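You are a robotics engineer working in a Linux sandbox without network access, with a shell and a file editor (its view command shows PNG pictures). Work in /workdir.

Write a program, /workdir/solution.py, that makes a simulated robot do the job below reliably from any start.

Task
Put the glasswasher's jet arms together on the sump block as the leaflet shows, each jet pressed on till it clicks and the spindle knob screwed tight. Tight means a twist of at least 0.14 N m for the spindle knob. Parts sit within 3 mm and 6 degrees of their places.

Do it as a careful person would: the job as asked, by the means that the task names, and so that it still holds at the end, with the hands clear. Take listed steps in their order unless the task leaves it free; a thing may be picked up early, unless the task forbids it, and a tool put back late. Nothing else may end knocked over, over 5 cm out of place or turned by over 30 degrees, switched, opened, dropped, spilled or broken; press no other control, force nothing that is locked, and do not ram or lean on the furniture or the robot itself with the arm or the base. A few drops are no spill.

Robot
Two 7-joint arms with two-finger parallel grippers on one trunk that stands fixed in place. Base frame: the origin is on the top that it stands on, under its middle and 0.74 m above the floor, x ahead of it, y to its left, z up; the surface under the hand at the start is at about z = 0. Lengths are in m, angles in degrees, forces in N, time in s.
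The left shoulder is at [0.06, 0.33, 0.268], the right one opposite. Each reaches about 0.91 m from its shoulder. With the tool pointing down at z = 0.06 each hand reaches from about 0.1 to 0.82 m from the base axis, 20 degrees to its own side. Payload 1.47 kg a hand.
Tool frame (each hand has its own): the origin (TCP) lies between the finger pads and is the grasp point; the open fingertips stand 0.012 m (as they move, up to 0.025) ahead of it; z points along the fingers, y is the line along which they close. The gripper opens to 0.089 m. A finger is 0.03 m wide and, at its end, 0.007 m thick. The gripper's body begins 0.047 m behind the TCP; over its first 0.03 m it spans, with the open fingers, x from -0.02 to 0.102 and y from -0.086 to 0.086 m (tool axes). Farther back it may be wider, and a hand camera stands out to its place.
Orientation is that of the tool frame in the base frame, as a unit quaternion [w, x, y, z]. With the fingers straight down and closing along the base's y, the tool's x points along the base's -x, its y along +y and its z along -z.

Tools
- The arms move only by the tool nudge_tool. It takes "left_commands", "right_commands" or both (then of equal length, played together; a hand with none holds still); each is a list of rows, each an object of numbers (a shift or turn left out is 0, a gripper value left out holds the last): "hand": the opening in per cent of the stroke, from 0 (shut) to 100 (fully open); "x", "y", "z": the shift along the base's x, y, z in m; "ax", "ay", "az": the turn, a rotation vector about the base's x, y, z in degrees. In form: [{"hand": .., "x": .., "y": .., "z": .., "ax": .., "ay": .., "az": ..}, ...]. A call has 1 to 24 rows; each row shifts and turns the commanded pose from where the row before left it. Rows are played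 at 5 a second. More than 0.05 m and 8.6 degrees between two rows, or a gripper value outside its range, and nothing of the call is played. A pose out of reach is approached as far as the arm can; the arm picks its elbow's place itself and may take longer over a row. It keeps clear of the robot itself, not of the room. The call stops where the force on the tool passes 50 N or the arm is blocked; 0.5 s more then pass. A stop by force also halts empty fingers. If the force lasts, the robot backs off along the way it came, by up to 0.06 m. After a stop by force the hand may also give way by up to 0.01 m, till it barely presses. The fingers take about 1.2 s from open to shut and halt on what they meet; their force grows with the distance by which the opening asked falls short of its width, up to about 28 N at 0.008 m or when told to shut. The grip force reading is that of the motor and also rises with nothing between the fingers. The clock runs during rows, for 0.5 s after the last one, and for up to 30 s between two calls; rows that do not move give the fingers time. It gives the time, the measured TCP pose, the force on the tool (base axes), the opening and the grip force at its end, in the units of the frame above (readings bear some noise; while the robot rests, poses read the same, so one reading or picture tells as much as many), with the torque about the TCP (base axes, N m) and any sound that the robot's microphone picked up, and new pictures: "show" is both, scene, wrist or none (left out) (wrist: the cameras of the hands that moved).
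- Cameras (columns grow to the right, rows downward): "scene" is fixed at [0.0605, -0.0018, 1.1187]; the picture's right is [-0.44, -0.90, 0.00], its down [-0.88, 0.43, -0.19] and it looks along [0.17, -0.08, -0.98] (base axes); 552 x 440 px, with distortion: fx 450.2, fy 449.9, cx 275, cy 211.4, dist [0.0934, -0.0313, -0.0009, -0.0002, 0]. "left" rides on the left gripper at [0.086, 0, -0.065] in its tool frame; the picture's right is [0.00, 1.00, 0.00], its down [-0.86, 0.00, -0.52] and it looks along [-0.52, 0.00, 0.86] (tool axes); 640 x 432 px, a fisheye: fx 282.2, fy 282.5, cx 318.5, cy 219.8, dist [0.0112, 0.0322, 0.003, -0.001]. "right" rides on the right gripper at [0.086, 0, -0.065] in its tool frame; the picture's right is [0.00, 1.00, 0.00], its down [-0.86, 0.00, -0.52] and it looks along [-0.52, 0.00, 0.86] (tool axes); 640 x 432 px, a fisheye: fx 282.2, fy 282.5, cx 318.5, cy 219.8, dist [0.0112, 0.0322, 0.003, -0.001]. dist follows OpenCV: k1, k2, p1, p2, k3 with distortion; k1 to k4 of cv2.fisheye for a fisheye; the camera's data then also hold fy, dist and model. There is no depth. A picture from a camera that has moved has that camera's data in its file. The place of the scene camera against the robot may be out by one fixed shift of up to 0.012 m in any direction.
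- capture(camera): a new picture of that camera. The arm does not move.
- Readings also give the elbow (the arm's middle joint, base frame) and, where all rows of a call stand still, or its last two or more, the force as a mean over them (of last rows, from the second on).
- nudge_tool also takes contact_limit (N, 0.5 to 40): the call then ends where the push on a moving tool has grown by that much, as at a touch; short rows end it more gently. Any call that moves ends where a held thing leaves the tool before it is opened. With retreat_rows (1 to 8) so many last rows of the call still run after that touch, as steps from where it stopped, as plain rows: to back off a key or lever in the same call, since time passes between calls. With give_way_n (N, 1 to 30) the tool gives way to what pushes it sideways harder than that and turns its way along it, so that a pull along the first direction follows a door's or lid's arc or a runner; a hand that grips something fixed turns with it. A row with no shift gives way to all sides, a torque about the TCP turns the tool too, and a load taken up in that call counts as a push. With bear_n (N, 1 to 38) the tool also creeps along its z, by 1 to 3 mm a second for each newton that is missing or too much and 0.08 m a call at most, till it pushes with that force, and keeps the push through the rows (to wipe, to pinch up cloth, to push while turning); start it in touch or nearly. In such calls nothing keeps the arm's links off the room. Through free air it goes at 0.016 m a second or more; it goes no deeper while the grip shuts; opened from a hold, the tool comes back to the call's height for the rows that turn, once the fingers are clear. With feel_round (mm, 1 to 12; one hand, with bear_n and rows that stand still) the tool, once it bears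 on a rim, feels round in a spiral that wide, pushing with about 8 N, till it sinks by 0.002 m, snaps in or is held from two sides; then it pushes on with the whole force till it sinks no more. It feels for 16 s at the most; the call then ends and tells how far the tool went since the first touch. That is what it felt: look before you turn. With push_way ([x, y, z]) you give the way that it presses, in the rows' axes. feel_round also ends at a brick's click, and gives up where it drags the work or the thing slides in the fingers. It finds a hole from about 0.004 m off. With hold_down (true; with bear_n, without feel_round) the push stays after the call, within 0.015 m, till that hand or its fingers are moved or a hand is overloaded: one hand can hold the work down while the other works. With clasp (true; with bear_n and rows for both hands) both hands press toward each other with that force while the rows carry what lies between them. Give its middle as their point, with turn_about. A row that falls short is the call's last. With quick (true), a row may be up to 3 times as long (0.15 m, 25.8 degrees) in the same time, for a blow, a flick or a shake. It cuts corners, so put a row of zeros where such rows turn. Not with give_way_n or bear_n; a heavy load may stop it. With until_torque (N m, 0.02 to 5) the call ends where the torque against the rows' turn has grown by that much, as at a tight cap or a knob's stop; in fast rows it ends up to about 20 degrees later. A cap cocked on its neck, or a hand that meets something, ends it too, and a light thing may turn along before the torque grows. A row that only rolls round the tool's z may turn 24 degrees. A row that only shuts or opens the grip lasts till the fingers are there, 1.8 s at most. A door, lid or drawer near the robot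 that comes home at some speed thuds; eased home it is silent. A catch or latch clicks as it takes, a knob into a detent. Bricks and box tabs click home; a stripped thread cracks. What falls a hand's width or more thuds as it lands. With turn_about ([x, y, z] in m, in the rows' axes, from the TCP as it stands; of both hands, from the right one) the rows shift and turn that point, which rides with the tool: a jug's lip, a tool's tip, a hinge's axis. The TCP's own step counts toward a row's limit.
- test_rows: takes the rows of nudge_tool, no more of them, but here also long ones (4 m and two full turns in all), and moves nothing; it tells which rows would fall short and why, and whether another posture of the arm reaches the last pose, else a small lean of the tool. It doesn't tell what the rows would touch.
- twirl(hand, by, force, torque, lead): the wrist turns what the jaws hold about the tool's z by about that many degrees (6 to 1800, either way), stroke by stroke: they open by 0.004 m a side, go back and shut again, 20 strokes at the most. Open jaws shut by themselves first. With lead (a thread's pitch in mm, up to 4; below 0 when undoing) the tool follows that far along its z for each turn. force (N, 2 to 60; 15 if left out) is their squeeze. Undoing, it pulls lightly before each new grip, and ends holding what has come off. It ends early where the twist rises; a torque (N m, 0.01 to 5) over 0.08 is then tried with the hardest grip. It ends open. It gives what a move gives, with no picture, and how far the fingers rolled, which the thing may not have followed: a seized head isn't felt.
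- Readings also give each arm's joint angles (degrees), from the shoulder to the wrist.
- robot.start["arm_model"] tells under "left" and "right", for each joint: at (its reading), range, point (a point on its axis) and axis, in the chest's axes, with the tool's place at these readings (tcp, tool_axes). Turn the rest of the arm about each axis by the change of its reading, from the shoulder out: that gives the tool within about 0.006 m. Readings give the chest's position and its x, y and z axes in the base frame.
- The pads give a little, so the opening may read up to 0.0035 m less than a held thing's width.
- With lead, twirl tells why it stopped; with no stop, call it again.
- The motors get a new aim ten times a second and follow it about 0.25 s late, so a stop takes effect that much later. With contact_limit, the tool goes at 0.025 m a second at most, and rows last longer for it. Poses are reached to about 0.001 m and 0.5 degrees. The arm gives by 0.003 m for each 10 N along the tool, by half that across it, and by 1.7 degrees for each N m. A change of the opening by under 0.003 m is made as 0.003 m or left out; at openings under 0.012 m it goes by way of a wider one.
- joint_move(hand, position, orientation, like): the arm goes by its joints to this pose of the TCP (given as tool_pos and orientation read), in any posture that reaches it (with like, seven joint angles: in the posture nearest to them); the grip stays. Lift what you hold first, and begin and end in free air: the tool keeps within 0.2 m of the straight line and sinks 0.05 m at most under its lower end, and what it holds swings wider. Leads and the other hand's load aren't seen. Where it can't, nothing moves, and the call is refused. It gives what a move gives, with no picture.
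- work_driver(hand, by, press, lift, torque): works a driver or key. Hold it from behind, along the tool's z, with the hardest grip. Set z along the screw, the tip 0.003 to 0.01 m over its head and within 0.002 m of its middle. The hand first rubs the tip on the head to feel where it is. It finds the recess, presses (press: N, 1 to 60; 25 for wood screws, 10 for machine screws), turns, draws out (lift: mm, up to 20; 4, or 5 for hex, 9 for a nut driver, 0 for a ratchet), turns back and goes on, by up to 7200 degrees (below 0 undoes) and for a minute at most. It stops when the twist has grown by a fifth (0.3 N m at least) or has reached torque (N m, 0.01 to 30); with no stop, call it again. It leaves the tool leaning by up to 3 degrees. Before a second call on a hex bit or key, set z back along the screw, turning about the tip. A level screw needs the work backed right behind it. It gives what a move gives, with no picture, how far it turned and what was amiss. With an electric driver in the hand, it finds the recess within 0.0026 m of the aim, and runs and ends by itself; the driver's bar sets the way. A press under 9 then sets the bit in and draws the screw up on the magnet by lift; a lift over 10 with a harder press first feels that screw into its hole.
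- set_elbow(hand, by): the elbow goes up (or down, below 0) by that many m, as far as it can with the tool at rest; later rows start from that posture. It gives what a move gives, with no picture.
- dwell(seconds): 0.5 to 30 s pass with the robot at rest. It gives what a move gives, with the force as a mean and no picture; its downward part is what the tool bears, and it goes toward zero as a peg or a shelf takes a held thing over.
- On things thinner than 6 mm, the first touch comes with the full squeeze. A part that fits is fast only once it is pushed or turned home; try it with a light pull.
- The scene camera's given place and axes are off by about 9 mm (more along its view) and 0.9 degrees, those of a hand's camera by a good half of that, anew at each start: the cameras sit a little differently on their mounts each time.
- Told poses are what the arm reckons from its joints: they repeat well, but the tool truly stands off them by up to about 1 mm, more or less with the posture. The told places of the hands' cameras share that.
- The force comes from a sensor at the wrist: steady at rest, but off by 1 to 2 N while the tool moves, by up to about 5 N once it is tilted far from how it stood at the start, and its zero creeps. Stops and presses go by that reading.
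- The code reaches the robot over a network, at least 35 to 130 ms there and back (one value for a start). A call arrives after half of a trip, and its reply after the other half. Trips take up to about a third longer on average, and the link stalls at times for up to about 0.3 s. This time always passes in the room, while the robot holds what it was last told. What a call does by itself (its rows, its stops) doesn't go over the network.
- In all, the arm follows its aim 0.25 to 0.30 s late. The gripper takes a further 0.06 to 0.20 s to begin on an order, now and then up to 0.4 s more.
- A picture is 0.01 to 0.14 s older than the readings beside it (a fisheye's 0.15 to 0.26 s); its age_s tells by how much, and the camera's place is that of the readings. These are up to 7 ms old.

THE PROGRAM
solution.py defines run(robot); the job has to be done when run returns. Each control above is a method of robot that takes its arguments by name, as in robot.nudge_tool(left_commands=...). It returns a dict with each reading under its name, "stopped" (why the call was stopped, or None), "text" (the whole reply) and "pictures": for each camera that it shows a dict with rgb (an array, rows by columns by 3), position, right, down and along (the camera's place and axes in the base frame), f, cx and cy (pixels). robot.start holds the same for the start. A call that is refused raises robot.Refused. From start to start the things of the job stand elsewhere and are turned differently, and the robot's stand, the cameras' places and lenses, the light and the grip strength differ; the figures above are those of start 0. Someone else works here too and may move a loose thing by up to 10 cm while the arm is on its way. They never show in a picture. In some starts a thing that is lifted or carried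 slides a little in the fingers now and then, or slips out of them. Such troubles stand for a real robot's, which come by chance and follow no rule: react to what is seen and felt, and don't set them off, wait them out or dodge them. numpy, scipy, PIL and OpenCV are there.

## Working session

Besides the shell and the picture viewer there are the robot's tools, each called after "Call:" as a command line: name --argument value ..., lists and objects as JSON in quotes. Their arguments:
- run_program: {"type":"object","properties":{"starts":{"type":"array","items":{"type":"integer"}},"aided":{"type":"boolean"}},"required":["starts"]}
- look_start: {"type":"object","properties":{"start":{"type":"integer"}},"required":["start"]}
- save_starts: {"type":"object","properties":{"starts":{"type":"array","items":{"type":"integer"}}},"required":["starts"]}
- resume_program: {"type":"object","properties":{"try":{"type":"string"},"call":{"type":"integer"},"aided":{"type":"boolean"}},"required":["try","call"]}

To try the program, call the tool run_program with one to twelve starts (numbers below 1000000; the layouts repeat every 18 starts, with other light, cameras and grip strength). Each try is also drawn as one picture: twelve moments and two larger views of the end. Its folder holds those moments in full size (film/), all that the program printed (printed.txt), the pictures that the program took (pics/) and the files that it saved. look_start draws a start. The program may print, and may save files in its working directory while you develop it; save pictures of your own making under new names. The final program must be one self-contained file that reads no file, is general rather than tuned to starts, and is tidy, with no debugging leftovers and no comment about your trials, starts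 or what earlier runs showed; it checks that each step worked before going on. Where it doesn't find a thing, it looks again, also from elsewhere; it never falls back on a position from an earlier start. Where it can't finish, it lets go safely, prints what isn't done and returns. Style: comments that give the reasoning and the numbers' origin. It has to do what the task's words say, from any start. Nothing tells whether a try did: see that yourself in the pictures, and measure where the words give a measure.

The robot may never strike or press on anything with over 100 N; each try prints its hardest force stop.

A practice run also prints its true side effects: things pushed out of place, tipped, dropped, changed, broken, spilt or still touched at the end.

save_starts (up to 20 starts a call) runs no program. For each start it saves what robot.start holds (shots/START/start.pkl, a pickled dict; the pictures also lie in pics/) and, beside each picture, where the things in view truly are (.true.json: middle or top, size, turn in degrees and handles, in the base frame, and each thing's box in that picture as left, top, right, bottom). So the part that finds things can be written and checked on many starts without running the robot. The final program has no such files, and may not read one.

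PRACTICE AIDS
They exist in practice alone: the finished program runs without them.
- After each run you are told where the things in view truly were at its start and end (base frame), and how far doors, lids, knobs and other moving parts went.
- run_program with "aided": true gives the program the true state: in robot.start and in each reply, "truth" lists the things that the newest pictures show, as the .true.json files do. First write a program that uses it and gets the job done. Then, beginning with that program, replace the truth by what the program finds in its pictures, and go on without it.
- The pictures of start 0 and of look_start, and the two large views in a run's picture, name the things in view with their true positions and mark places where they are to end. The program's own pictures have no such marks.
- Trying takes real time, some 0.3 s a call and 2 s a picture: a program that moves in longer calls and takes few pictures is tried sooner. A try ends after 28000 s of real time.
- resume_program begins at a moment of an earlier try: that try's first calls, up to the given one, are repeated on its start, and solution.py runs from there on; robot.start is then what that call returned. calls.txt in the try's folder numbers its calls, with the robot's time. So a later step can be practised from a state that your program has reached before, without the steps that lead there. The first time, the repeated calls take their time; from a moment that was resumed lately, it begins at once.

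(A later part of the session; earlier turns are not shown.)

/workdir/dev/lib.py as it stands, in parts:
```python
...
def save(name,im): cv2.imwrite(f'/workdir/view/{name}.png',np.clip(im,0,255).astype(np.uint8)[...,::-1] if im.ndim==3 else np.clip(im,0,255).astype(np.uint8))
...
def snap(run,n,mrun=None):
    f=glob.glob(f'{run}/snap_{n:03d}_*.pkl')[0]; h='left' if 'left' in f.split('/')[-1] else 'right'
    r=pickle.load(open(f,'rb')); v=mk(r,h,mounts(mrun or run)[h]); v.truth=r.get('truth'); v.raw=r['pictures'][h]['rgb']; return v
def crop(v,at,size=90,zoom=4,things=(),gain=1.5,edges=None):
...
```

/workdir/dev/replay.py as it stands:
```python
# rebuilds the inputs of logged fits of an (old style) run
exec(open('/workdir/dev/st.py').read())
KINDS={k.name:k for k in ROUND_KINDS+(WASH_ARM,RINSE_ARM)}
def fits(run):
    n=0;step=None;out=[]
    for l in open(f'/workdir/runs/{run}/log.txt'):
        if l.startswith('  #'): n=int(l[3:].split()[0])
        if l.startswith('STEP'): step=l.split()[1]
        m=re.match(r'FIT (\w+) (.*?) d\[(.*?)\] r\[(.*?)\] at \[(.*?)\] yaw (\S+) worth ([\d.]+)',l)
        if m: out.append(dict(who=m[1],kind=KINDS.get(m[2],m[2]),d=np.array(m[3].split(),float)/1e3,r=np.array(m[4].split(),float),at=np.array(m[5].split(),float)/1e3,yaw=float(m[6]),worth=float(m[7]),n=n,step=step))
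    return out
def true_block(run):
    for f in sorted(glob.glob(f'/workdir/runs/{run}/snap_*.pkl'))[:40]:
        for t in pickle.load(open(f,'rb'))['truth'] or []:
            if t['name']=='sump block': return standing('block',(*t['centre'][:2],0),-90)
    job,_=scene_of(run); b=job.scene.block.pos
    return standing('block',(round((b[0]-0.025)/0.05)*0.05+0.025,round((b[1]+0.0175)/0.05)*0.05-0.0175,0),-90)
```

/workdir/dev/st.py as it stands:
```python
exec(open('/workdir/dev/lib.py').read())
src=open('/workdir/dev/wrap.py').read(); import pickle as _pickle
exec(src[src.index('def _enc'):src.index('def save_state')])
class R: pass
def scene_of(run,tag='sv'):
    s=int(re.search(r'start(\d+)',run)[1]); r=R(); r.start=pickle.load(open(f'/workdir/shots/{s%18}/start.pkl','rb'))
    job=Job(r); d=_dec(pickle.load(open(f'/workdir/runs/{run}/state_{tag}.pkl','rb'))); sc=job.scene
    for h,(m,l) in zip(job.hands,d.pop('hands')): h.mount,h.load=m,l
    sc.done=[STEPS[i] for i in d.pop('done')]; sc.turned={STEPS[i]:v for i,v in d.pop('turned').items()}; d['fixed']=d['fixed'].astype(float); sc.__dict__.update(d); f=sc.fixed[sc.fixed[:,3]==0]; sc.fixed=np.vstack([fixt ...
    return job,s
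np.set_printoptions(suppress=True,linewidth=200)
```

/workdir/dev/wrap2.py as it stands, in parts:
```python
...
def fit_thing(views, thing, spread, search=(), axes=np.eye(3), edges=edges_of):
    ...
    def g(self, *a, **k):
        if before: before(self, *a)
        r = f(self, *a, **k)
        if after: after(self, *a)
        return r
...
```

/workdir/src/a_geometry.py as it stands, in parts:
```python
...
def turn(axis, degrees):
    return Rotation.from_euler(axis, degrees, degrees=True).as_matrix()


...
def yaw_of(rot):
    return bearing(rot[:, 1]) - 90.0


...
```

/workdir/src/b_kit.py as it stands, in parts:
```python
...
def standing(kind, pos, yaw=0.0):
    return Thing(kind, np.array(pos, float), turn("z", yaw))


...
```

```bash
cd /workdir; python dev/loads.py 018; grep -h "FIT check_load" runs/024*/log.txt | sed 's/ at \[[^]]*\]//' | cut -c1-150 | head -80
```

```text
54 blue jet #240 1.1 t-1.1 w0.68 z26.4 | #243 -0.1 t0.2 w0.83 z27.1 | #248 0.8 t1.4 w0.15 z25.4 | #251 -0.6 t3.1 w0.35 z27.5
56 filter #86 0.3 t-0.2 w0.57 z55.8 | #89 1.3 t-1.1 w0.66 z57.0 | #97 -0.9 t-0.1 w0.54 z56.1 | #100 0.4 t-1.5 w0.59 z56.2
57 red jet #1250 -0.3 t-0.1 w0.23 z32.1 | #1253 0.3 t-2.1 w0.23 z31.3 | #1258 -0.1 t-0.3 w0.32 z32.2 | #1261 0.2 t-0.2 w0.34 z32.9
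58 filter #79 -0.1 t0.0 w0.49 z53.4 | #82 1.0 t-0.8 w0.60 z53.6 | #87 -0.0 t-0.0 w0.58 z54.8 | #90 -0.1 t0.1 w0.60 z53.9
58 slip ring #108 -0.0 t-0.4 w0.85 z26.0 | #111 -0.0 t-0.1 w0.84 z26.0 | #118 0.1 t-0.2 w0.18 z21.8
58 rinse arm #509 0.4 t-2.6 w0.73 z26.9 | #512 -0.5 t1.4 w0.65 z29.4 | #519 1.3 t0.4 w0.46 z29.4
60 overflow pipe #50 1.0 t-0.6 w0.84 z57.8 | #53 0.1 t-0.1 w0.96 z57.7 | #59 -0.0 t0.0 w0.96 z57.8 | #62 0.4 t-0.4 w0.32 z56.5
61 wash arm #212 0.9 t0.4 w0.79 z27.1 | #215 -0.0 t-0.1 w0.75 z27.4 | #222 -0.8 t1.3 w0.26 z28.3
63 red jet #148 -0.2 t0.8 w0.61 z30.6 | #151 1.0 t-3.4 w0.72 z30.6
65 blue jet #474 -0.6 t-0.3 w0.19 z19.7 | #477 0.2 t0.1 w0.27 z26.7 | #482 -0.4 t1.6 w0.35 z27.3 | #485 -0.1 t0.0 w0.34 z25.9
65 blue jet #592 0.2 t-1.5 w0.21 z32.5 | #595 -2.7 t7.4 w0.36 z31.6 | #600 0.9 t-2.5 w0.44 z27.9 | #603 -0.2 t0.0 w0.41 z29.0
65 blue jet #707 0.6 t-0.2 w0.31 z26.6 | #710 -0.6 t5.4 w0.29 z28.3 | #715 0.1 t0.0 w0.39 z27.9 | #718 0.1 t0.1 w0.33 z28.9
('blue jet', 0) 103 dx med 0.4 mad 0.30 tilt med -0.4 mad 0.6 worth 0.71 min 0.19
('blue jet', 1) 103 dx med 0.0 mad 0.15 tilt med -0.1 mad 0.6 worth 0.78 min 0.27
('blue jet', 2) 183 dx med 0.0 mad 0.00 tilt med -0.1 mad 0.3 worth 0.75 min 0.15
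('filter', 0) 12 dx med 0.3 mad 0.22 tilt med -0.2 mad 0.3 worth 0.59 min 0.45
('filter', 1) 12 dx med 0.1 mad 0.30 tilt med 0.0 mad 0.2 worth 0.62 min 0.55
('filter', 2) 24 dx med -0.1 mad 0.30 tilt med 0.0 mad 0.2 worth 0.63 min 0.54
('overflow pipe', 0) 12 dx med 0.9 mad 0.08 tilt med -0.6 mad 0.3 worth 0.76 min 0.72
('overflow pipe', 1) 12 dx med 0.1 mad 0.15 tilt med -0.1 mad 0.2 worth 0.94 min 0.72
('overflow pipe', 2) 24 dx med -0.1 mad 0.15 tilt med 0.0 mad 0.2 worth 0.94 min 0.32
('red jet', 0) 28 dx med 0.2 mad 0.38 tilt med -0.1 mad 0.3 worth 0.60 min 0.23
('red jet', 1) 28 dx med 0.1 mad 0.15 tilt med -0.5 mad 0.7 worth 0.68 min 0.23
('red jet', 2) 46 dx med 0.1 mad 0.15 tilt med -0.2 mad 0.3 worth 0.70 min 0.32
('rinse arm', 0) 7 dx med 0.4 mad 0.60 tilt med -0.4 mad 0.4 worth 0.68 min 0.62
('rinse arm', 1) 7 dx med 0.0 mad 0.15 tilt med 0.1 mad 0.2 worth 0.65 min 0.62
('rinse arm', 2) 7 dx med 0.1 mad 0.30 tilt med -0.1 mad 0.3 worth 0.54 min 0.46
('slip ring', 0) 15 dx med 0.1 mad 0.45 tilt med -0.3 mad 0.6 worth 0.79 min 0.65
('slip ring', 1) 15 dx med 0.0 mad 0.15 tilt med 0.0 mad 0.3 worth 0.72 min 0.61
('slip ring', 2) 15 dx med 0.0 mad 0.15 tilt med -0.2 mad 0.5 worth 0.67 min 0.18
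('spacer', 0) 9 dx med 0.1 mad 0.15 tilt med -0.1 mad 0.3 worth 0.67 min 0.52
('spacer', 1) 9 dx med 0.1 mad 0.15 tilt med -0.1 mad 0.2 worth 0.78 min 0.62
('spacer', 2) 7 dx med 0.0 mad 0.00 tilt med 0.1 mad 0.3 worth 0.78 min 0.67
('spindle knob', 0) 3 dx med 0.2 mad 1.05 tilt med 1.1 mad 1.0 worth 0.53 min 0.47
('spindle knob', 1) 3 dx med -0.2 mad 0.15 tilt med 0.3 mad 0.1 worth 0.54 min 0.46
('spindle knob', 2) 2 dx med 0.1 mad 0.23 tilt med 0.3 mad 0.2 worth 0.51 min 0.46
('wash arm', 0) 15 dx med -0.1 mad 0.30 tilt med 0.4 mad 0.3 worth 0.77 min 0.68
('wash arm', 1) 15 dx med 0.0 mad 0.15 tilt med 0.0 mad 0.2 worth 0.71 min 0.50
('wash arm', 2) 14 dx med 0.0 mad 0.15 tilt med 0.0 mad 0.2 worth 0.67 min 0.26
FIT check_load overflow pipe d[ 0.4 -0.1  0. ] r[0. 0. 0.] yaw -210.0 worth 0.89 free [ 8.  -0.1 59.7] tilt -0.7 w0.98
FIT check_load overflow pipe d[ 0. -0.  0.] r[0. 0. 0.] yaw -130.1 worth 0.80 free [ 7.6 -0.2 60. ] tilt -0.7 w0.89
FIT check_load overflow pipe d[-0.1  0.1  0. ] r[0. 0. 0.] yaw -130.1 worth 0.77 free [ 7.2 -0.1 60.2] tilt -0.8 w0.85
FIT check_load filter d[ 0.2 -0.1  0. ] r[0. 0. 0.] yaw -180.0 worth 0.51 free [ 0.7 -0.1 55. ] tilt -0.5 w0.63
FIT check_load filter d[-0.   0.1  0. ] r[0. 0. 0.] yaw -120.0 worth 0.57 free [ 0.2 -0.1 55.3] tilt -0.6 w0.65
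FIT check_load filter d[0.1 0.1 0. ] r[0. 0. 0.] yaw -120.0 worth 0.56 free [ 0.7  0.3 54.9] tilt -0.4 w0.63
FIT check_load slip ring d[-0.1  0.   0. ] r[0. 0. 0.] yaw -100.0 worth 0.66 free [-1.5  0.  27. ] tilt -1.6 w0.78
FIT check_load slip ring d[-0.  -0.1  0. ] r[0. 0. 0.] yaw -149.9 worth 0.72 free [-1.3 -0.2 26.9] tilt -1.4 w0.74
FIT check_load spindle knob d[ 0.4 -0.3  0. ] r[0. 0. 0.] yaw -150.0 worth 0.54 free [11.7 -0.4 27.8] tilt 2.1 w0.71
FIT check_load wash arm d[ 0.5 -0.   0. ] r[-0.   0.7 -0.1] yaw -266.5 worth 0.69 free [-1.4 -0.1 27.1] tilt 0.4 w0.70
FIT check_load wash arm d[0.2 0.1 0. ] r[-0.   0.1  0. ] yaw -269.6 worth 0.66 free [-1.   0.1 26.8] tilt 0.0 w0.67
FIT check_load blue jet d[ 0.2 -0.1  0. ] r[0. 0. 0.] yaw -210.0 worth 0.87 free [ 0.4 -0.1 27.6] tilt -1.4 w0.84
FIT check_load blue jet d[-0.1  0.   0. ] r[0. 0. 0.] yaw -89.8 worth 0.72 free [ 0.2 -0.1 27.9] tilt -1.5 w0.72
FIT check_load blue jet d[ 0. -0.  0.] r[0. 0. 0.] yaw -89.7 worth 0.72 free [ 0.3 -0.1 27.9] tilt -1.3 w0.72
FIT check_load blue jet d[ 0.1 -0.1  0. ] r[0. 0. 0.] yaw -140.0 worth 0.72 free [ 0.9 -0.  26.2] tilt -1.6 w0.68
FIT check_load blue jet d[-0.  0.  0.] r[0. 0. 0.] yaw -89.9 worth 0.75 free [ 0.5 -0.  26.6] tilt -1.1 w0.76
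FIT check_load blue jet d[ 0. -0.  0.] r[0. 0. 0.] yaw -89.9 worth 0.78 free [ 0.4 -0.1 26.8] tilt -1.0 w0.81
FIT check_load blue jet d[-0.5 -0.   0. ] r[0. 0. 0.] yaw -110.0 worth 0.76 free [ 0.4 -0.  27.9] tilt -0.5 w0.75
FIT check_load blue jet d[-0.  0.  0.] r[0. 0. 0.] yaw -89.4 worth 0.77 free [ 0.3 -0.  27.9] tilt -1.3 w0.76
FIT check_load blue jet d[ 0. -0.  0.] r[0. 0. 0.] yaw -89.4 worth 0.79 free [ 0.3 -0.1 28. ] tilt -0.6 w0.79
FIT check_load blue jet d[ 0.3 -0.1  0. ] r[0. 0. 0.] yaw -250.0 worth 0.78 free [-0.6 -0.  28.2] tilt -0.4 w0.72
FIT check_load blue jet d[0.1 0.  0. ] r[0. 0. 0.] yaw -269.5 worth 0.74 free [-0.9 -0.  28.3] tilt -1.0 w0.72
FIT check_load blue jet d[0.  0.1 0. ] r[0. 0. 0.] yaw -269.4 worth 0.64 free [-1.   0.  28.7] tilt 0.0 w0.72
FIT check_load blue jet d[ 0.4 -0.   0. ] r[0. 0. 0.] yaw -110.0 worth 0.76 free [-0.5 -0.  27.3] tilt -0.3 w0.78
FIT check_load blue jet d[-0.1  0.   0. ] r[0. 0. 0.] yaw -90.6 worth 0.66 free [-0.4  0.  27. ] tilt -1.1 w0.69
FIT check_load blue jet d[0. 0. 0.] r[0. 0. 0.] yaw -90.6 worth 0.68 free [-0.4  0.  27.1] tilt -0.9 w0.68
FIT check_load blue jet d[ 0.4 -0.   0. ] r[0. 0. 0.] yaw -170.0 worth 0.75 free [-1.7  0.  28.1] tilt -1.1 w0.80
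FIT check_load blue jet d[ 0.2 -0.   0. ] r[0. 0. 0.] yaw 89.3 worth 0.68 free [-1.1 -0.1 27.5] tilt -0.4 w0.71
FIT check_load blue jet d[-0.2  0.1  0. ] r[0. 0. 0.] yaw 89.3 worth 0.68 free [-1.3  0.1 27.6] tilt -2.1 w0.71
FIT check_load spacer d[ 0.3 -0.1  0. ] r[0. 0. 0.] yaw -190.0 worth 0.76 free [ 0.  -0.1 28.5] tilt -0.6 w0.82
FIT check_load spacer d[-0. -0.  0.] r[0. 0. 0.] yaw -149.7 worth 0.74 free [-0.  -0.1 28.5] tilt -0.7 w0.79
FIT check_load red jet d[ 0.7 -0.1  0. ] r[0. 0. 0.] yaw -10.0 worth 0.62 free [-1.3 -0.1 26.8] tilt -2.7 w0.62
FIT check_load rinse arm d[0.5 0.1 0. ] r[0.  0.6 0.1] yaw -264.3 worth 0.66 free [ 0.7 -0.  25.9] tilt 0.9 w0.77
FIT check_load rinse arm d[0.3 0.2 0. ] r[ 0.   0.1 -0.3] yaw -180.3 worth 0.52 free [-0.5  0.4 26.6] tilt -0.0 w0.58
FIT check_load red jet d[-0.1 -0.   0. ] r[0. 0. 0.] yaw -110.0 worth 0.64 free [-0.  -0.1 27.5] tilt -0.2 w0.63
FIT check_load red jet d[ 0.1 -0.1  0. ] r[0. 0. 0.] yaw -179.7 worth 0.67 free [-0.1 -0.1 27.2] tilt -1.2 w0.67
FIT check_load red jet d[0.1 0.1 0. ] r[0. 0. 0.] yaw -179.7 worth 0.73 free [ 0.1 -0.1 26.9] tilt -1.6 w0.70
FIT check_load red jet d[ 1.5 -0.2  0. ] r[0. 0. 0.] yaw -50.0 worth 0.70 free [ 1.3 -0.2 30.8] tilt 0.5 w0.73
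FIT check_load red jet d[ 0.6 -0.1  0. ] r[0. 0. 0.] yaw -170.0 worth 0.66 free [-1.3 -0.1 27.5] tilt -0.6 w0.67
FIT check_load red jet d[-0.2  0.2  0. ] r[0. 0. 0.] yaw -159.4 worth 0.58 free [-0.9 -0.1 26.9] tilt -2.2 w0.65
FIT check_load red jet d[0.1 0.1 0. ] r[0. 0. 0.] yaw -159.2 worth 0.66 free [-1.3  0.  27.7] tilt -0.4 w0.67
FIT check_load slip ring d[ 0.  -0.2  0. ] r[0. 0. 0.] yaw -110.0 worth 0.71 free [-1.4 -0.3 26.4] tilt -1.1 w0.74
FIT check_load slip ring d[0.1 0.1 0. ] r[0. 0. 0.] yaw -169.6 worth 0.69 free [-1.4 -0.2 26.3] tilt -0.6 w0.68
FIT check_load spindle knob d[0.2 0.  0. ] r[0. 0. 0.] yaw -180.0 worth 0.39 free [ 0.7 -0.1 26.1] tilt 3.1 w0.56
FIT check_load spindle knob d[-0.  -0.1  0. ] r[0. 0. 0.] yaw -239.6 worth 0.54 free [ 2.2 -0.2 25. ] tilt 1.6 w0.54
FIT check_load overflow pipe d[-0.1 -0.1  0. ] r[0. 0. 0.] yaw -220.0 worth 0.74 free [-0.9  0.  58.1] tilt -1.0 w0.91
FIT check_load overflow pipe d[0. 0. 0.] r[0. 0. 0.] yaw -240.0 worth 0.81 free [-0.9  0.1 58.1] tilt -0.9 w0.99
FIT check_load overflow pipe d[0. 0. 0.] r[0. 0. 0.] yaw -240.0 worth 0.80 free [-0.4  0.  57.9] tilt -0.7 w0.92
FIT check_load filter d[ 0.2 -0.1  0. ] r[0. 0. 0.] yaw -220.0 worth 0.62 free [-0.8 -0.1 54.8] tilt -0.4 w0.67
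FIT check_load filter d[-0.  0.  0.] r[0. 0. 0.] yaw -60.2 worth 0.59 free [ 0.2 -0.2 54.4] tilt 0.2 w0.62
FIT check_load filter d[0.2 0.2 0. ] r[0. 0. 0.] yaw -60.2 worth 0.59 free [-0.6 -0.  54.4] tilt -0.4 w0.64
FIT check_load slip ring d[0.  0.1 0. ] r[0. 0. 0.] yaw -130.0 worth 0.72 free [-1.8  0.  27.1] tilt -1.7 w0.83
FIT check_load slip ring d[-0.1  0.   0. ] r[0. 0. 0.] yaw -180.3 worth 0.69 free [-1.6  0.  27. ] tilt -1.6 w0.79
FIT check_load spindle knob d[1.  0.6 0. ] r[0. 0. 0.] yaw -250.0 worth 0.48 free [ 7.   0.3 32.5] tilt 0.2 w0.65
```

```bash
cd /workdir; cat > dev/t_slide.py <<'EOF'
exec(open('/workdir/dev/replay.py').read())
import os
rows=[]
for run in sorted(sum((glob.glob('/workdir/runs/'+p+'*') for p in sys.argv[1:]),[])):
    name=os.path.basename(run)
    for f in fits(name):
        if f['who']!='check_load': continue
        v=snap(run,f['n']); axes=turn('z',yaw_of(v.tool_rot)); k=f['kind']
        held=standing(k,f['at']-axes@f['d'],f['yaw']-f['r'][2])
        turns=(0,0,0) if isinstance(k,Round) else (0,0.5,2)
        t0=time.time()
        seen,worth=fit_thing([v],held,(0.002,0.0004,0,*turns),axes=axes)
        slid,better=fit_thing([v],held,(0.002,0.0004,0.002,*turns),((0,0.005,0.001),(2,0.006,0.001)),axes)
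        d=((slid.pos-held.pos)@axes*1e3).round(1)
        rows.append((k.name,worth,better,d[2]))
        if better>worth+0.13 or abs(d[2])>1.8: print(name,f['n'],k.name,'%.2f %.2f'%(worth,better),d,'t%.2f'%(time.time()-t0),flush=True)
for k in sorted({r[0] for r in rows}):
    a=np.array([r[1:] for r in rows if r[0]==k]); print(k,len(a),'gain pct',np.percentile(a[:,1]-a[:,0],[50,90,99]).round(2),'dz',np.percentile(a[:,2],[1,10,50,90,99]).round(1))
EOF
time python dev/t_slide.py 018 024
```

```text
018_start54 248 blue jet 0.20 0.78 [-2.1 -0.  -3.3] t0.07
018_start54 251 blue jet 0.32 0.72 [-2.7  0.  -3.7] t0.07
018_start54 551 blue jet 0.35 0.51 [ 4.7 -0.1 -2.8] t0.07
018_start54 671 blue jet 0.21 0.51 [ 2.1 -0.   3.7] t0.07
018_start54 689 blue jet 0.32 0.50 [3.2 0.3 4. ] t0.07
018_start55 53 overflow pipe 0.58 0.71 [ 0.1  0.1 -0.6] t0.08
018_start56 100 filter 0.49 0.68 [-3.6 -0.4  2. ] t0.08
018_start56 416 blue jet 0.34 0.39 [ 1.5  0.1 -2.3] t0.07
018_start56 433 blue jet 0.36 0.36 [-3.8 -0.1  2.7] t0.07
018_start56 633 red jet 0.47 0.61 [ 2.3  0.1 -2.5] t0.07
018_start56 756 red jet 0.31 0.48 [ 2.2  0.2 -1.9] t0.07
018_start56 997 red jet 0.47 0.49 [ 2.3  0.  -2.3] t0.07
018_start56 1015 red jet 0.46 0.48 [ 2.2 -0.1 -2.6] t0.07
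018_start57 310 blue jet 0.21 0.68 [ 1.  -0.1  3.1] t0.07
018_start57 327 blue jet 0.19 0.60 [2.1 0.4 2. ] t0.06
018_start57 430 blue jet 0.10 0.63 [ 0.6 -0.   2.6] t0.06
018_start57 447 blue jet 0.17 0.57 [ 0.2 -0.1  3.4] t0.06
018_start57 585 blue jet 0.75 0.82 [-0.8 -0.1  2.3] t0.06
018_start57 630 blue jet 0.36 0.48 [ 0.7 -0.2  6.7] t0.07
018_start57 831 rinse arm 0.65 0.79 [-0.4 -0.   1.2] t0.09
018_start57 890 red jet 0.54 0.51 [ 2.1  0.1 -2.2] t0.08
018_start57 999 red jet 0.56 0.65 [ 2.3  0.  -2.3] t0.07
018_start57 1029 red jet 0.32 0.47 [1.5 0.  1.4] t0.07
018_start57 1050 red jet 0.36 0.53 [0.9 0.1 3.5] t0.07
018_start57 1128 red jet 0.35 0.34 [-3.9  0.3  3.6] t0.08
018_start57 1131 red jet 0.30 0.41 [ 4.  -0.1 -3.5] t0.08
018_start57 1175 red jet 0.33 0.49 [-11.   -0.4   7.8] t0.07
018_start57 1250 red jet 0.24 0.26 [ 4.   0.2 -4.5] t0.07
018_start57 1253 red jet 0.23 0.32 [ 2.5 -0.3 -3. ] t0.07
018_start57 1258 red jet 0.38 0.40 [ 3.   0.1 -3.6] t0.07
018_start57 1261 red jet 0.39 0.47 [ 3.9 -0.2 -4.9] t0.08
018_start57 1280 red jet 0.38 0.52 [ 4.2 -0.1  1.2] t0.08
018_start58 79 filter 0.47 0.66 [-0.9 -0.4  1.3] t0.08
018_start58 82 filter 0.49 0.67 [-0.8 -0.3  1.4] t0.09
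018_start58 118 slip ring 0.21 0.67 [0.8 0.1 2.2] t0.07
018_start58 487 spindle knob 0.60 0.75 [ 4.7  0.3 -1.9] t0.07
018_start58 509 rinse arm 0.73 0.81 [-2.6  0.3  3.1] t0.11
018_start58 645 spindle knob 0.39 0.43 [ 2.8 -0.2 -2.4] t0.07
018_start58 648 spindle knob 0.44 0.41 [ 4.  -0.5 -3. ] t0.07
018_start59 267 blue jet 0.22 0.70 [ 0.7 -0.   2. ] t0.07
018_start59 283 blue jet 0.58 0.68 [-1.6  0.4  4.4] t0.07
018_start59 382 blue jet 0.19 0.70 [0.5 0.1 2.8] t0.07
018_start59 398 blue jet 0.17 0.63 [0.8 0.1 2.8] t0.07
018_start59 680 blue jet 0.30 0.58 [-0.5  0.   3. ] t0.08
018_start59 802 blue jet 0.23 0.46 [ 7.  -0.3 -2.2] t0.08
018_start59 820 blue jet 0.34 0.46 [-2.4 -0.2  2.9] t0.08
018_start59 922 blue jet 0.27 0.62 [-0.8 -0.   3.8] t0.06
018_start59 940 blue jet 0.18 0.64 [ 0.5 -0.1  2.9] t0.06
018_start59 1043 blue jet 0.16 0.60 [-0.3 -0.   3.3] t0.07
018_start60 62 overflow pipe 0.32 0.89 [-0.1 -0.1  3.3] t0.07
018_start60 83 filter 0.59 0.58 [-1.6 -0.   2. ] t0.08
018_start61 222 wash arm 0.25 0.55 [ 1.7 -0.2 -5. ] t0.11
018_start61 546 rinse arm 0.63 0.84 [-1.5 -0.   2.2] t0.10
018_start61 646 red jet 0.69 0.75 [-0.9  0.   2. ] t0.07
018_start61 772 red jet 0.66 0.75 [-1.2  0.   2.4] t0.07
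018_start61 896 red jet 0.63 0.68 [-1.2 -0.1  3.1] t0.07
018_start61 916 red jet 0.65 0.79 [-1.8 -0.   2.3] t0.08
018_start61 1021 red jet 0.60 0.71 [-1.2  0.   2.7] t0.07
018_start62 79 filter 0.44 0.70 [-1.   0.1  1.3] t0.08
018_start62 363 blue jet 0.43 0.36 [-5.   0.2  4.1] t0.07
018_start62 479 blue jet 0.21 0.35 [-6.6  0.5  5.6] t0.07
018_start62 1011 blue jet 0.18 0.56 [-2.4 -0.1 -2.8] t0.07
018_start62 1028 blue jet 0.18 0.50 [ 9.4 -0.3 -2.4] t0.07
018_start62 1143 spacer 0.48 0.74 [-0.9  0.1  0.7] t0.07
018_start62 1197 rinse arm 0.71 0.88 [-1.5  0.1  1.3] t0.08
018_start62 1200 rinse arm 0.67 0.84 [-1.2 -0.1  0.9] t0.09
018_start63 53 overflow pipe 0.73 0.87 [ 1.1  0.1 -1. ] t0.07
018_start63 119 slip ring 0.65 0.82 [ 1.8  0.1 -1.7] t0.06
018_start63 130 slip ring 0.56 0.65 [ 2.9  0.2 -2.7] t0.07
018_start63 421 blue jet 0.32 0.54 [ 9.   0.3 -2.1] t0.08
018_start63 438 blue jet 0.37 0.41 [-1.5  0.3  2.1] t0.08
018_start63 640 red jet 0.26 0.44 [-8.8 -0.2  9.1] t0.07
018_start63 658 red jet 0.28 0.58 [ 3.9  0.4 -6.9] t0.07
018_start63 778 red jet 0.58 0.77 [ 2.6  0.3 -1.4] t0.07
018_start64 849 blue jet 0.20 0.68 [1.2 0.2 1.3] t0.07
018_start65 474 blue jet 0.20 0.28 [-8.1  1.1  7.8] t0.06
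018_start65 485 blue jet 0.29 0.45 [1.1 0.8 4.3] t0.07
018_start65 500 blue jet 0.28 0.35 [2.  0.1 5. ] t0.08
018_start65 592 blue jet 0.25 0.37 [ 4.6 -0.6 -5. ] t0.08
018_start65 595 blue jet 0.31 0.42 [ 3.3 -0.1 -4.1] t0.08
018_start65 634 blue jet 0.32 0.38 [-3.5 -0.1  3. ] t0.07
018_start65 707 blue jet 0.32 0.29 [-2.6  0.2  2.6] t0.08
018_start65 710 blue jet 0.29 0.32 [ 3.  -0.7 -2.1] t0.07
018_start65 718 blue jet 0.30 0.44 [ 0.9 -0.3  5.3] t0.07
018_start65 734 blue jet 0.20 0.24 [-5.6  0.   5.1] t0.08
018_start65 750 blue jet 0.19 0.47 [ 7.6  0.4 -4.2] t0.07
024_start66 138 spindle knob 0.59 0.78 [ 7.9 -0.1 -2.9] t0.06
024_start66 245 blue jet 0.45 0.58 [ 0.6 -0.1 -1.1] t0.07
024_start66 587 red jet 0.32 0.45 [ 1.6 -0.1 -1.9] t0.07
024_start66 590 red jet 0.33 0.47 [ 1.2  0.1 -1.7] t0.07
024_start66 707 red jet 0.49 0.62 [-0.8 -0.5  2.2] t0.07
024_start66 710 red jet 0.47 0.62 [-0.7 -0.6  2.4] t0.07
024_start66 788 spindle knob 0.35 0.57 [ 4.7  0.1 -3.5] t0.07
024_start67 136 spindle knob 0.47 0.63 [ 5.3  0.2 -1.7] t0.07
blue jet 459 gain pct [0.   0.06 0.47] dz [-3.  -0.9 -0.1  0.8  5. ]
filter 54 gain pct [0.02 0.09 0.23] dz [-0.3 -0.1  0.4  1.2  2. ]
overflow pipe 54 gain pct [0.01 0.11 0.34] dz [-1.  -0.9 -0.3  0.3  2.2]
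red jet 142 gain pct [0.01 0.11 0.18] dz [-4.7 -1.7 -0.4  1.4  6.1]
rinse arm 23 gain pct [0.06 0.17 0.2 ] dz [-1.2 -1.   0.4  1.3  2.9]
slip ring 51 gain pct [0.03 0.1  0.32] dz [-2.2 -1.  -0.5 -0.1  1.6]
spacer 27 gain pct [0.   0.06 0.22] dz [-0.6 -0.4  0.   0.6  0.9]
spindle knob 12 gain pct [0.07 0.18 0.21] dz [-3.4 -3.  -1.8 -0.   1.6]
wash arm 46 gain pct [0.01 0.08 0.22] dz [-3.2 -0.7 -0.2  0.   0.2]
real	1m2.530s
user	1m1.119s
sys	0m1.136s
```

```bash
cd /workdir; grep -h "FIT check_seated" runs/018*/log.txt runs/024*/log.txt runs/01[5679]*/log.txt | sed -E 's/FIT check_seated (.*) d\[(.*)\] r.*worth ([0-9.]+).*/\1|\3|\2/' | sort | awk -F'|' '{a[$1]=a[$1]" "$2} END{for(k in a) print k":"a[k]}'; grep -h "knob foot" runs/*/log.txt; grep -h -i "twirl" runs/024_start66/log.txt | cut -c1-420
```

```text
rinse arm: 0.22 0.42 0.43 0.47 0.49 0.51 0.54 0.61 0.65
spacer: 0.50 0.58 0.65 0.65 0.67 0.69 0.71 0.74 0.76
blue jet: 0.23 0.26 0.27 0.29 0.29 0.31 0.31 0.32 0.33 0.34 0.34 0.34 0.35 0.35 0.36 0.36 0.36 0.36 0.38 0.38 0.38 0.39 0.39 0.40 0.40 0.42 0.44 0.44 0.46 0.65 0.68 0.69 0.70 0.70 0.71 0.71 0.71 0.72 0.73 0.73 0.75 0.75 0.76 0.76 0.77 0.77 0.77 0.77 0.78 0.78 0.78 0.79 0.79 0.80 0.81 0.82 0.82 0.82 0.82 0.82 0.83 0.83 0.84 0.84 0.84 0.86 0.87 0.88 0.90 0.91
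red jet: 0.37 0.49 0.65 0.70 0.71 0.74 0.82 0.88
slip ring: 0.63 0.66 0.66 0.66 0.66 0.67 0.67 0.67 0.69 0.69 0.69 0.69 0.71 0.71 0.72 0.73 0.74 0.77 0.78 0.80
wash arm: 0.15 0.18 0.31 0.46 0.57 0.58 0.69 0.71 0.73 0.73 0.74 0.75 0.75 0.79
spindle knob: 0.45 0.53 0.67 0.67
filter: 0.64 0.65 0.65 0.66 0.67 0.68 0.68 0.69 0.69 0.69 0.70 0.72 0.73 0.73 0.73 0.77
overflow pipe: 0.61 0.61 0.62 0.63 0.63 0.63 0.63 0.65 0.65 0.65 0.65 0.65 0.66 0.67 0.70 0.72
knob foot 0.13951767978060794
knob foot 0.14000266653461368
knob foot 0.1427990917581045
  #798 twirl l {'by': 1800, 'force': 20, 'torque': 0.24, 'lead': 1.25} -> [324.0, -167.5, 172.9] F[-1.1, -0.6, 0.5] T[0.09, -0.17, 0.01] w42.4 g0 t982  {'fingers rolled': 1090.0, 'strokes': 7}
  #799 twirl l {'by': 1800, 'force': 20, 'torque': 0.24, 'lead': 1.25} -> [324.3, -168.2, 171.0] F[-1.2, 0.1, 0.2] T[-0.01, -0.19, 0.02] w42.4 g0 t1045  {'fingers rolled': 900.0, 'strokes': 6}
  #800 twirl l {'by': 1800, 'force': 20, 'torque': 0.24, 'lead': 1.25} -> [324.5, -168.1, 169.8] F[-1.2, 0.1, 0.1] T[0.0, -0.19, 0.01] w42.4 g0 t1070 the twist at the wrist rose to the torque asked for {'fingers rolled': 133.0, 'strokes': 3}
```

```bash
cd /workdir; cat > dev/t_seated.py <<'EOF'
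exec(open('/workdir/dev/replay.py').read())
import os
for run in sorted(sum((glob.glob('/workdir/runs/'+p+'*') for p in sys.argv[1:]),[])):
    name=os.path.basename(run)
    for f in fits(name):
        if f['who']!='check_seated' or not isinstance(f['kind'],JetArm): continue
        v=snap(run,f['n']); k=f['kind']
        seat=standing(k,f['at']-f['d'],f['yaw'])
        arm,w=fit_thing([v],seat,(0.001,0.002,0,0,0,3),axes=seat.rot,search=((1,0.003,0.001),(5,15,15/12)))
        t=[t for t in v.truth or [] if t['name']==k.name]
        print(name,f['n'],k.name,f['worth'],'%.2f'%w,'%.1f'%(arm.yaw-seat.yaw),t and (t[0]['centre'],t[0].get('turn'),t[0].get('tilt')))
EOF
python dev/t_seated.py 018 024;  grep -h "FIT measure_arm" runs/024_start66/log.txt | sed -E 's/.*worth ([0-9.]+).*/\1/' | tr '\n' ' '
```

```text
018_start54 157 wash arm 0.75 0.78 -0.2 ([0.325, -0.168, 0.089], None, 0)
018_start54 917 rinse arm 0.54 0.57 -0.1 ([0.324, -0.167, 0.128], None, 0)
018_start55 155 wash arm 0.75 0.68 -0.0 ([0.325, -0.168, 0.089], None, 0)
018_start56 196 wash arm 0.71 0.78 0.2 ([0.325, -0.167, 0.089], None, 0)
018_start56 591 rinse arm 0.65 0.68 0.0 ([0.326, -0.167, 0.128], None, 0)
018_start57 155 wash arm 0.18 0.44 0.5 ([0.325, -0.168, 0.089], None, 0)
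018_start57 848 rinse arm 0.43 0.53 -0.4 ([0.325, -0.167, 0.128], None, 0)
018_start58 177 wash arm 0.73 0.78 -0.1 ([0.325, -0.217, 0.089], None, 0)
018_start58 526 rinse arm 0.42 0.58 -0.4 ([0.325, -0.218, 0.128], None, 0)
018_start59 173 wash arm 0.57 0.77 -0.4 ([0.324, -0.168, 0.089], None, 0)
018_start60 297 wash arm 0.58 0.67 0.3 ([0.326, -0.217, 0.089], None, 0)
018_start61 229 wash arm 0.31 0.41 -0.9 ([0.325, -0.167, 0.089], None, 0)
018_start61 563 rinse arm 0.51 0.61 -0.5 ([0.325, -0.167, 0.128], None, 0)
018_start62 208 wash arm 0.74 0.71 0.0 ([0.325, -0.168, 0.089], None, 0)
018_start62 1216 rinse arm 0.22 0.23 0.3 ([0.288, -0.176, 0.109], None, 61)
018_start63 191 wash arm 0.15 0.29 -1.4 ([0.325, -0.167, 0.089], None, 0)
018_start63 595 rinse arm 0.47 0.63 -1.0 ([0.325, -0.167, 0.128], None, 0)
018_start64 331 wash arm 0.79 0.71 0.2 ([0.225, -0.167, 0.089], None, 0)
018_start65 222 wash arm 0.46 0.73 0.6 ([0.325, -0.168, 0.089], None, 0)
024_start66 172 wash arm 0.69 0.70 0.0 ([0.325, -0.167, 0.089], None, 0)
024_start66 565 rinse arm 0.61 0.59 0.0 ([0.326, -0.167, 0.128], None, 0)
0.75 0.71 0.74 0.79 0.56 0.73 0.69 0.76 0.70 0.74 0.63 0.79 0.67 0.86 0.66 0.66 0.65 0.73 0.66 0.50 0.51 0.77 0.63 0.83 0.67 0.79 0.54 0.81 0.55 
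```

```bash
cd /workdir; cat > dev/t.py <<'EOF'
exec(open('/workdir/dev/replay.py').read())
ims=[]
for name,n in (('018_start63',191),('018_start61',229),('018_start57',155)):
    f=[f for f in fits(name) if f['n']==n][0]; v=snap('/workdir/runs/'+name,n); k=f['kind']
    seat=standing(k,f['at']-f['d'],f['yaw'])
    arm,w=fit_thing([v],seat,(0.001,0.002,0,0,0,3),axes=seat.rot,search=((1,0.003,0.001),(5,15,15/12)))
    a2,w2=fit_thing([v],arm,(0.001,0.002,0.002,2,2,3),axes=seat.rot,search=((4,4,1),(2,0.004,0.001)))
    print(w,w2,(a2.pos-arm.pos)*1e3,Rotation.from_matrix(arm.rot.T@a2.rot).as_rotvec(degrees=True))
    ims.append(crop(v,arm.pos,(130,200),2,[arm],1.2))
    print([ (g['n'],g['worth']) for g in fits(name) if g['who']=='measure_arm'][:14])
save('t',np.hstack(ims))
EOF
python dev/t.py
```

```text
0.2937853107344633 0.3539325842696629 [ 0.63539756  0.01179477 -0.4330451 ] [ 1.8817902  -1.19116646  0.72058555]
[(214, 0.75), (217, 0.63), (250, 0.76), (253, 0.64), (285, 0.78), (288, 0.5), (323, 0.67), (326, 0.54), (360, 0.72), (363, 0.67), (399, 0.65), (402, 0.81), (421, 0.54), (438, 0.58)]
0.41361256544502617 0.6073298429319371 [-0.5783155  -0.72557054  0.23170264] [-1.8163318  -1.81830661  0.13739319]
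[(252, 0.82), (255, 0.68), (289, 0.8), (292, 0.81), (323, 0.84), (326, 0.75), (361, 0.78), (364, 0.7), (409, 0.79), (412, 0.83), (466, 0.76), (469, 0.8), (585, 0.86), (588, 0.73)]
0.4426229508196721 0.6740331491712708 [ 0.00040164 -2.39835865 -1.18377378] [-0.00731406 -0.76100247  0.03407382]
[(178, 0.85), (181, 0.64), (214, 0.8), (217, 0.68), (249, 0.78), (252, 0.66), (290, 0.72), (293, 0.46), (310, 0.58), (327, 0.5), (409, 0.7), (412, 0.54), (430, 0.51), (447, 0.55)]
```

View /workdir/view/t.png

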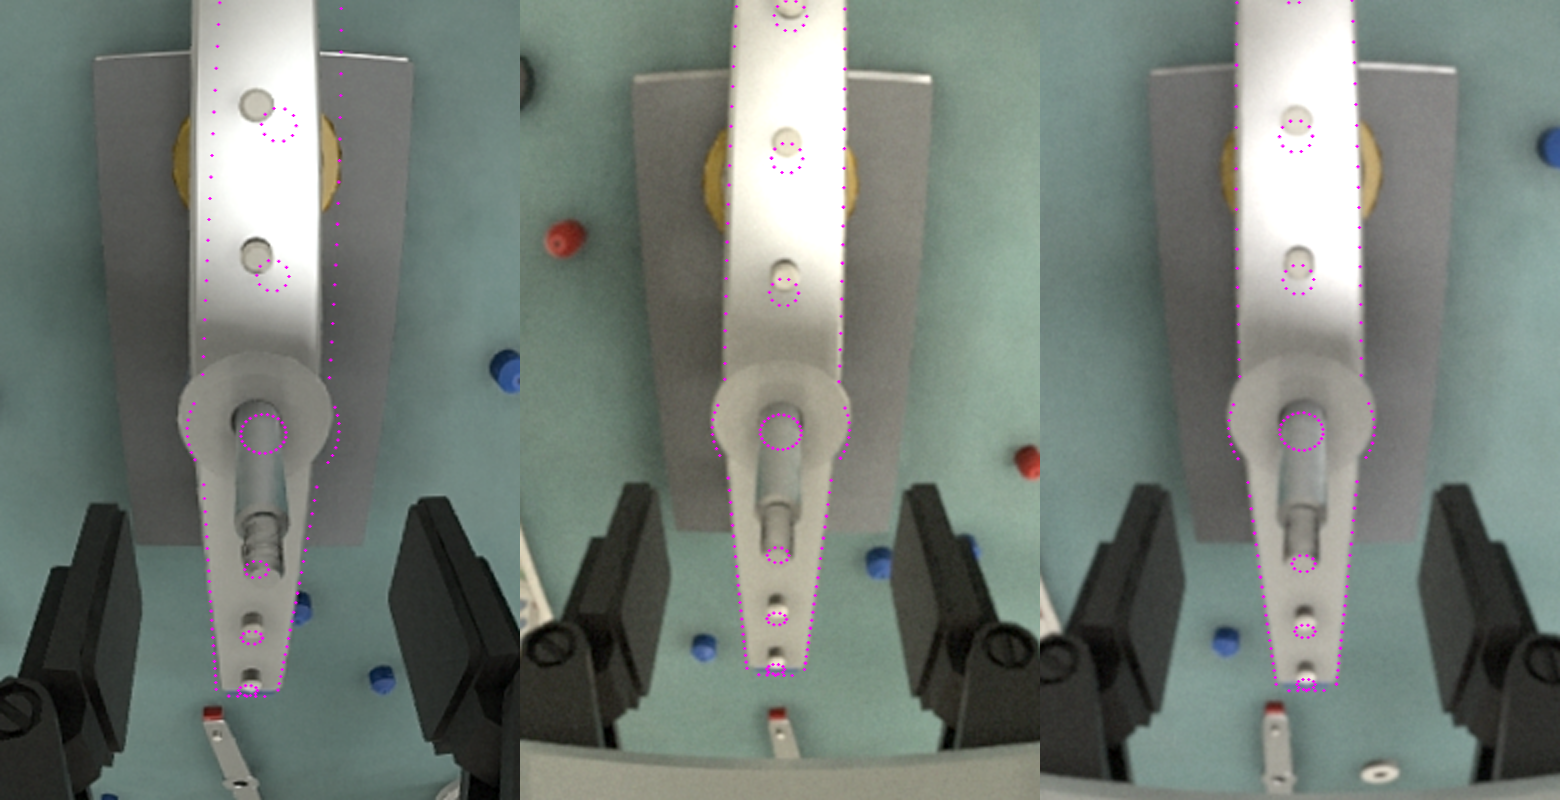

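```bash
cd /workdir; awk '/^  #/{n=substr($1,2)+0} n>=172 && n<=218' runs/018_start63/log.txt | cut -c1-230
```

```text
  #172 nudge l {'rows': '1  hand=0'} -> [404.6, 267.2, 27.1] F[0.0, 0.4, 0.3] T[-0.09, 0.05, 0.0] w43.9 g27 t214  
  #173 nudge l {'rows': '1 '} -> [404.6, 267.2, 27.1] F[0.2, 0.4, 0.1] T[-0.08, 0.05, 0.01] w43.9 g28 t215  
  #174 capture left
FIT check_load wash arm d[-0.1 -0.1 -0. ] r[-0.  -0.3 -0.2] at [404.7 267.2   0. ] yaw 90.1 worth 0.77 free [ 0.1 -0.1 27.1] tilt -0.3 w0.76
  #175 nudge l {'rows': '2 z+50'} -> [404.4, 267.7, 76.5] F[0.4, 0.3, -2.2] T[-0.04, 0.06, -0.01] w43.9 g28 t216  
  #176 nudge l {'rows': '1 '} -> [404.5, 267.7, 76.9] F[0.2, 0.2, -2.1] T[-0.04, 0.03, -0.01] w43.9 g28 t217  
  #177 capture left
FIT check_load wash arm d[-0.  0.  0.] r[-0.  0.  0.] at [404.6 267.6  49.8] yaw 90.1 worth 0.72 free [ 0.1 -0.1 27.2] tilt -0.0 w0.70
  #178 nudge l {'rows': '6 z+213.2'} -> [404.2, 267.5, 289.7] F[0.1, 0.3, -2.0] T[-0.05, 0.02, 0.0] w43.9 g28 t219  
  #179 joint l {'position': [0.326, -0.166, 0.29]} -> [326.6, -164.5, 289.8] F[0.1, 0.2, -2.0] T[-0.03, 0.01, -0.01] w43.9 g27 t222  
  #182 nudge l {'rows': '3 x-35 y-0.3 z-86.9'} -> [290.3, -166.4, 203.7] F[0.0, 0.1, -1.9] T[-0.02, 0.01, 0.0] w43.9 g28 t224  
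  #183 nudge l {'rows': '1 '} -> [290.5, -166.3, 203.5] F[0.0, 0.1, -1.9] T[-0.02, 0.02, 0.0] w43.9 g27 t225  
  #184 capture left
FIT check_load wash arm d[ 0.1 -0.1 -0. ] r[-0. -0.  0.] at [ 290.8 -166.4  176.4] yaw 90.0 worth 0.62 free [-0.2 -0.2 27.4] tilt -0.2 w0.64
FIT measure_block block d[-6.6  2.4  0. ] r[0. 0. 0.] at [ 319.1 -163.8    0. ] yaw -90.1 worth 0.48 
  #185 nudge l {'rows': '1 x+28.3 y+2.3 z-15 az-0.1'} -> [318.7, -163.4, 187.7] F[0.2, 0.2, -1.9] T[-0.04, 0.04, -0.01] w43.9 g28 t226  
  #186 nudge l {'contact_limit': 4, 'rows': '2 z-73.6'} -> [318.8, -163.4, 183.2] F[0.0, 0.1, -1.7] T[-0.03, 0.01, 0.0] w43.9 g27 t227 row 1: TOUCH 
  #187 nudge l {'bear_n': 10, 'feel_round': 3, 'push_way': [0, 0, -1], 'rows': '3 '} -> [324.1, -167.4, 109.8] F[-0.1, 0.2, -1.4] T[0.0, 0.01, 0.0] w43.9 g28 t237 row 3: it sank and bears again, or is held from two sides {'the lef
     TEXT ['the left tool went since the first touch: [0.0048, -0.0033, -0.0734]', 'stopped in row 3 (left hand): it sank and bears again, or is held from two sides; the commanded pose is now the measured one']
  #188 nudge l {'rows': '1  hand=62'} -> [324.1, -167.4, 109.8] F[0.4, 0.2, 0.3] T[-0.03, 0.06, 0.01] w54.4 g0 t238  
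  #189 nudge l {'rows': '2 x-1.4 y+1.5 z+60'} -> [322.8, -165.6, 169.8] F[-0.1, 0.3, -0.5] T[-0.02, 0.0, 0.0] w54.4 g0 t239  
  #190 nudge l {'rows': '1 '} -> [323.1, -166.1, 170.0] F[-0.1, 0.2, 0.0] T[-0.02, 0.0, 0.0] w54.4 g0 t240  
  #191 capture left
FIT check_seated wash arm d[-0.3  0.5 -2.9] r[0. 0. 0.] at [ 318.8 -163.4   72.1] yaw -90.1 worth 0.15 
  #192 nudge l {'rows': '4 x-2.7 y+3.1 z+120.2'} -> [320.2, -162.7, 289.9] F[-0.2, -0.2, -0.4] T[0.04, -0.03, 0.0] w54.4 g0 t241  
STATE 3 after call 192 time 241.3
STEP 4 blue jet 0.048
  #193 joint l {'position': [0.461, 0.233, 0.343]} -> [461.4, 231.5, 342.9] F[0.0, 0.2, 0.1] T[-0.03, 0.0, 0.0] w54.4 g0 t244  
  #194 joint l {'position': [0.281, 0.485, 0.33]} -> [281.8, 484.3, 329.8] F[0.2, 0.1, 0.2] T[-0.02, 0.05, 0.0] w54.4 g0 t247  
  #195 joint r {'position': [0.4, -0.359, 0.319]} -> [399.7, -360.2, 319.0] F[0.0, 0.4, -0.3] T[-0.07, 0.01, 0.0] w26.6 g0 t250  
  #196 joint r {'position': [0.295, 0.01, 0.29]} -> [295.9, 10.0, 290.1] F[0.2, 0.4, 0.0] T[-0.07, 0.04, 0.01] w26.6 g0 t252  
  #198 nudge r {'rows': '1  hand=33'} -> [295.9, 9.9, 289.9] F[0.2, 0.5, -0.2] T[-0.07, 0.05, 0.01] w29.5 g0 t255  
  #199 nudge r {'rows': '5 z-194.7'} -> [295.2, 10.7, 95.5] F[0.1, 0.3, -0.1] T[-0.04, 0.02, 0.02] w29.5 g0 t256  
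  #200 nudge r {'rows': '1 '} -> [295.0, 10.2, 95.3] F[-0.2, 0.2, -0.2] T[-0.04, -0.03, 0.01] w29.5 g0 t257  
  #201 capture right
FIT pick blue jet d[-0.3  1.1  0. ] r[0. 0. 0.] at [295.   11.4   0. ] yaw 0.0 worth 0.66 
  #202 nudge r {'rows': '2 x-0.3 y+1.1 z-47.9'} -> [295.2, 11.3, 47.2] F[0.1, 0.0, -0.4] T[0.0, 0.02, 0.0] w29.5 g0 t258  
  #203 nudge r {'contact_limit': 5, 'rows': '1 z-20.1'} -> [295.3, 11.6, 26.9] F[-0.2, 0.2, -0.3] T[-0.04, -0.02, 0.01] w29.5 g0 t260  
  #204 nudge r {'rows': '1  hand=0'} -> [295.3, 11.7, 27.1] F[0.1, 0.2, 0.1] T[-0.03, 0.04, 0.01] w17.6 g28 t261  
  #205 nudge r {'rows': '1 '} -> [295.4, 11.7, 27.1] F[0.0, 0.2, 0.1] T[-0.03, 0.01, 0.01] w17.6 g28 t262  
  #206 capture right
FIT check_load blue jet d[ 0.2 -0.2 -0. ] r[ 0. -1. -0.] at [295.2  11.2  -0. ] yaw -90.0 worth 0.65 free [-1.8 -0.1 28.1] tilt -1.8 w0.70
  #207 nudge r {'rows': '2 z+50'} -> [295.1, 11.8, 77.8] F[0.4, 0.3, -0.3] T[-0.04, 0.06, 0.01] w17.6 g28 t263  
  #208 nudge r {'rows': '1 '} -> [295.2, 11.7, 77.4] F[0.3, 0.0, -0.5] T[-0.01, 0.06, 0.01] w17.6 g28 t264  
  #209 capture right
FIT check_load blue jet d[ 0.2  0.2 -0. ] r[-0.  -0.4 -0. ] at [295.1  11.1  50.3] yaw -90.0 worth 0.61 free [-1.6  0.  28.3] tilt 0.3 w0.59
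  #210 nudge r {'rows': '6 z+212.7'} -> [294.9, 11.9, 290.0] F[0.0, 0.2, 0.0] T[-0.03, 0.01, 0.01] w17.6 g28 t266  
  #211 joint r {'position': [0.319, -0.215, 0.29]} -> [318.8, -215.1, 289.8] F[0.0, 0.0, -0.3] T[0.0, 0.02, 0.01] w17.6 g28 t268  
  #213 nudge r {'rows': '1 '} -> [318.8, -215.3, 290.2] F[0.3, -0.2, -0.3] T[0.02, 0.05, 0.01] w17.6 g28 t268  
  #214 capture right
FIT check_load blue jet d[0.  0.1 0. ] r[ 0.  -0.3 -0. ] at [ 318.8 -215.3  263.1] yaw -90.2 worth 0.78 free [-1.6  0.  28.2] tilt 0.6 w0.80
FIT measure_block block d[ 5.4 -2.4  0. ] r[ 0.  0. -0.] at [ 324.5 -166.2    0. ] yaw -90.1 worth 0.58 
FIT measure_arm wash arm d[-1.3  0.1  0. ] r[0.  0.  0.4] at [ 324.7 -165.    75. ] yaw -89.7 worth 0.75 
  #215 nudge r {'rows': '4 x+5.7 y+1 z-146.1 ax+0.3 az-0.1'} -> [323.8, -214.4, 143.4] F[0.6, 0.1, -0.5] T[-0.02, 0.1, 0.01] w17.6 g27 t270  
  #216 nudge r {'rows': '1 '} -> [323.8, -214.3, 143.8] F[0.3, 0.3, -0.1] T[-0.05, 0.06, 0.01] w17.6 g27 t271  
  #217 capture right
FIT check_load blue jet d[ 0.  -0.1 -0. ] r[ 0.  -0.4  0. ] at [ 323.7 -214.4  116.7] yaw -90.3 worth 0.77 free [-1.6 -0.1 28.2] tilt 0.2 w0.81
FIT measure_arm wash arm d[-0.   0.9  0. ] r[ 0.   0.  -0.3] at [ 325.4 -166.2   75. ] yaw -90.1 worth 0.63 
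FIT find_nipple wash arm d[0. 0. 0.] r[0. 0. 0.] at [ 325.4 -166.2   75. ] yaw -90.1 worth 0.00 
  #218 nudge r {'rows': '1 x+0.7 y-0.1 z-12 ax+0.4 az-0.2'} -> [324.9, -214.6, 132.0] F[-0.1, 0.2, -0.8] T[-0.03, 0.0, 0.0] w17.6 g28 t272  
```

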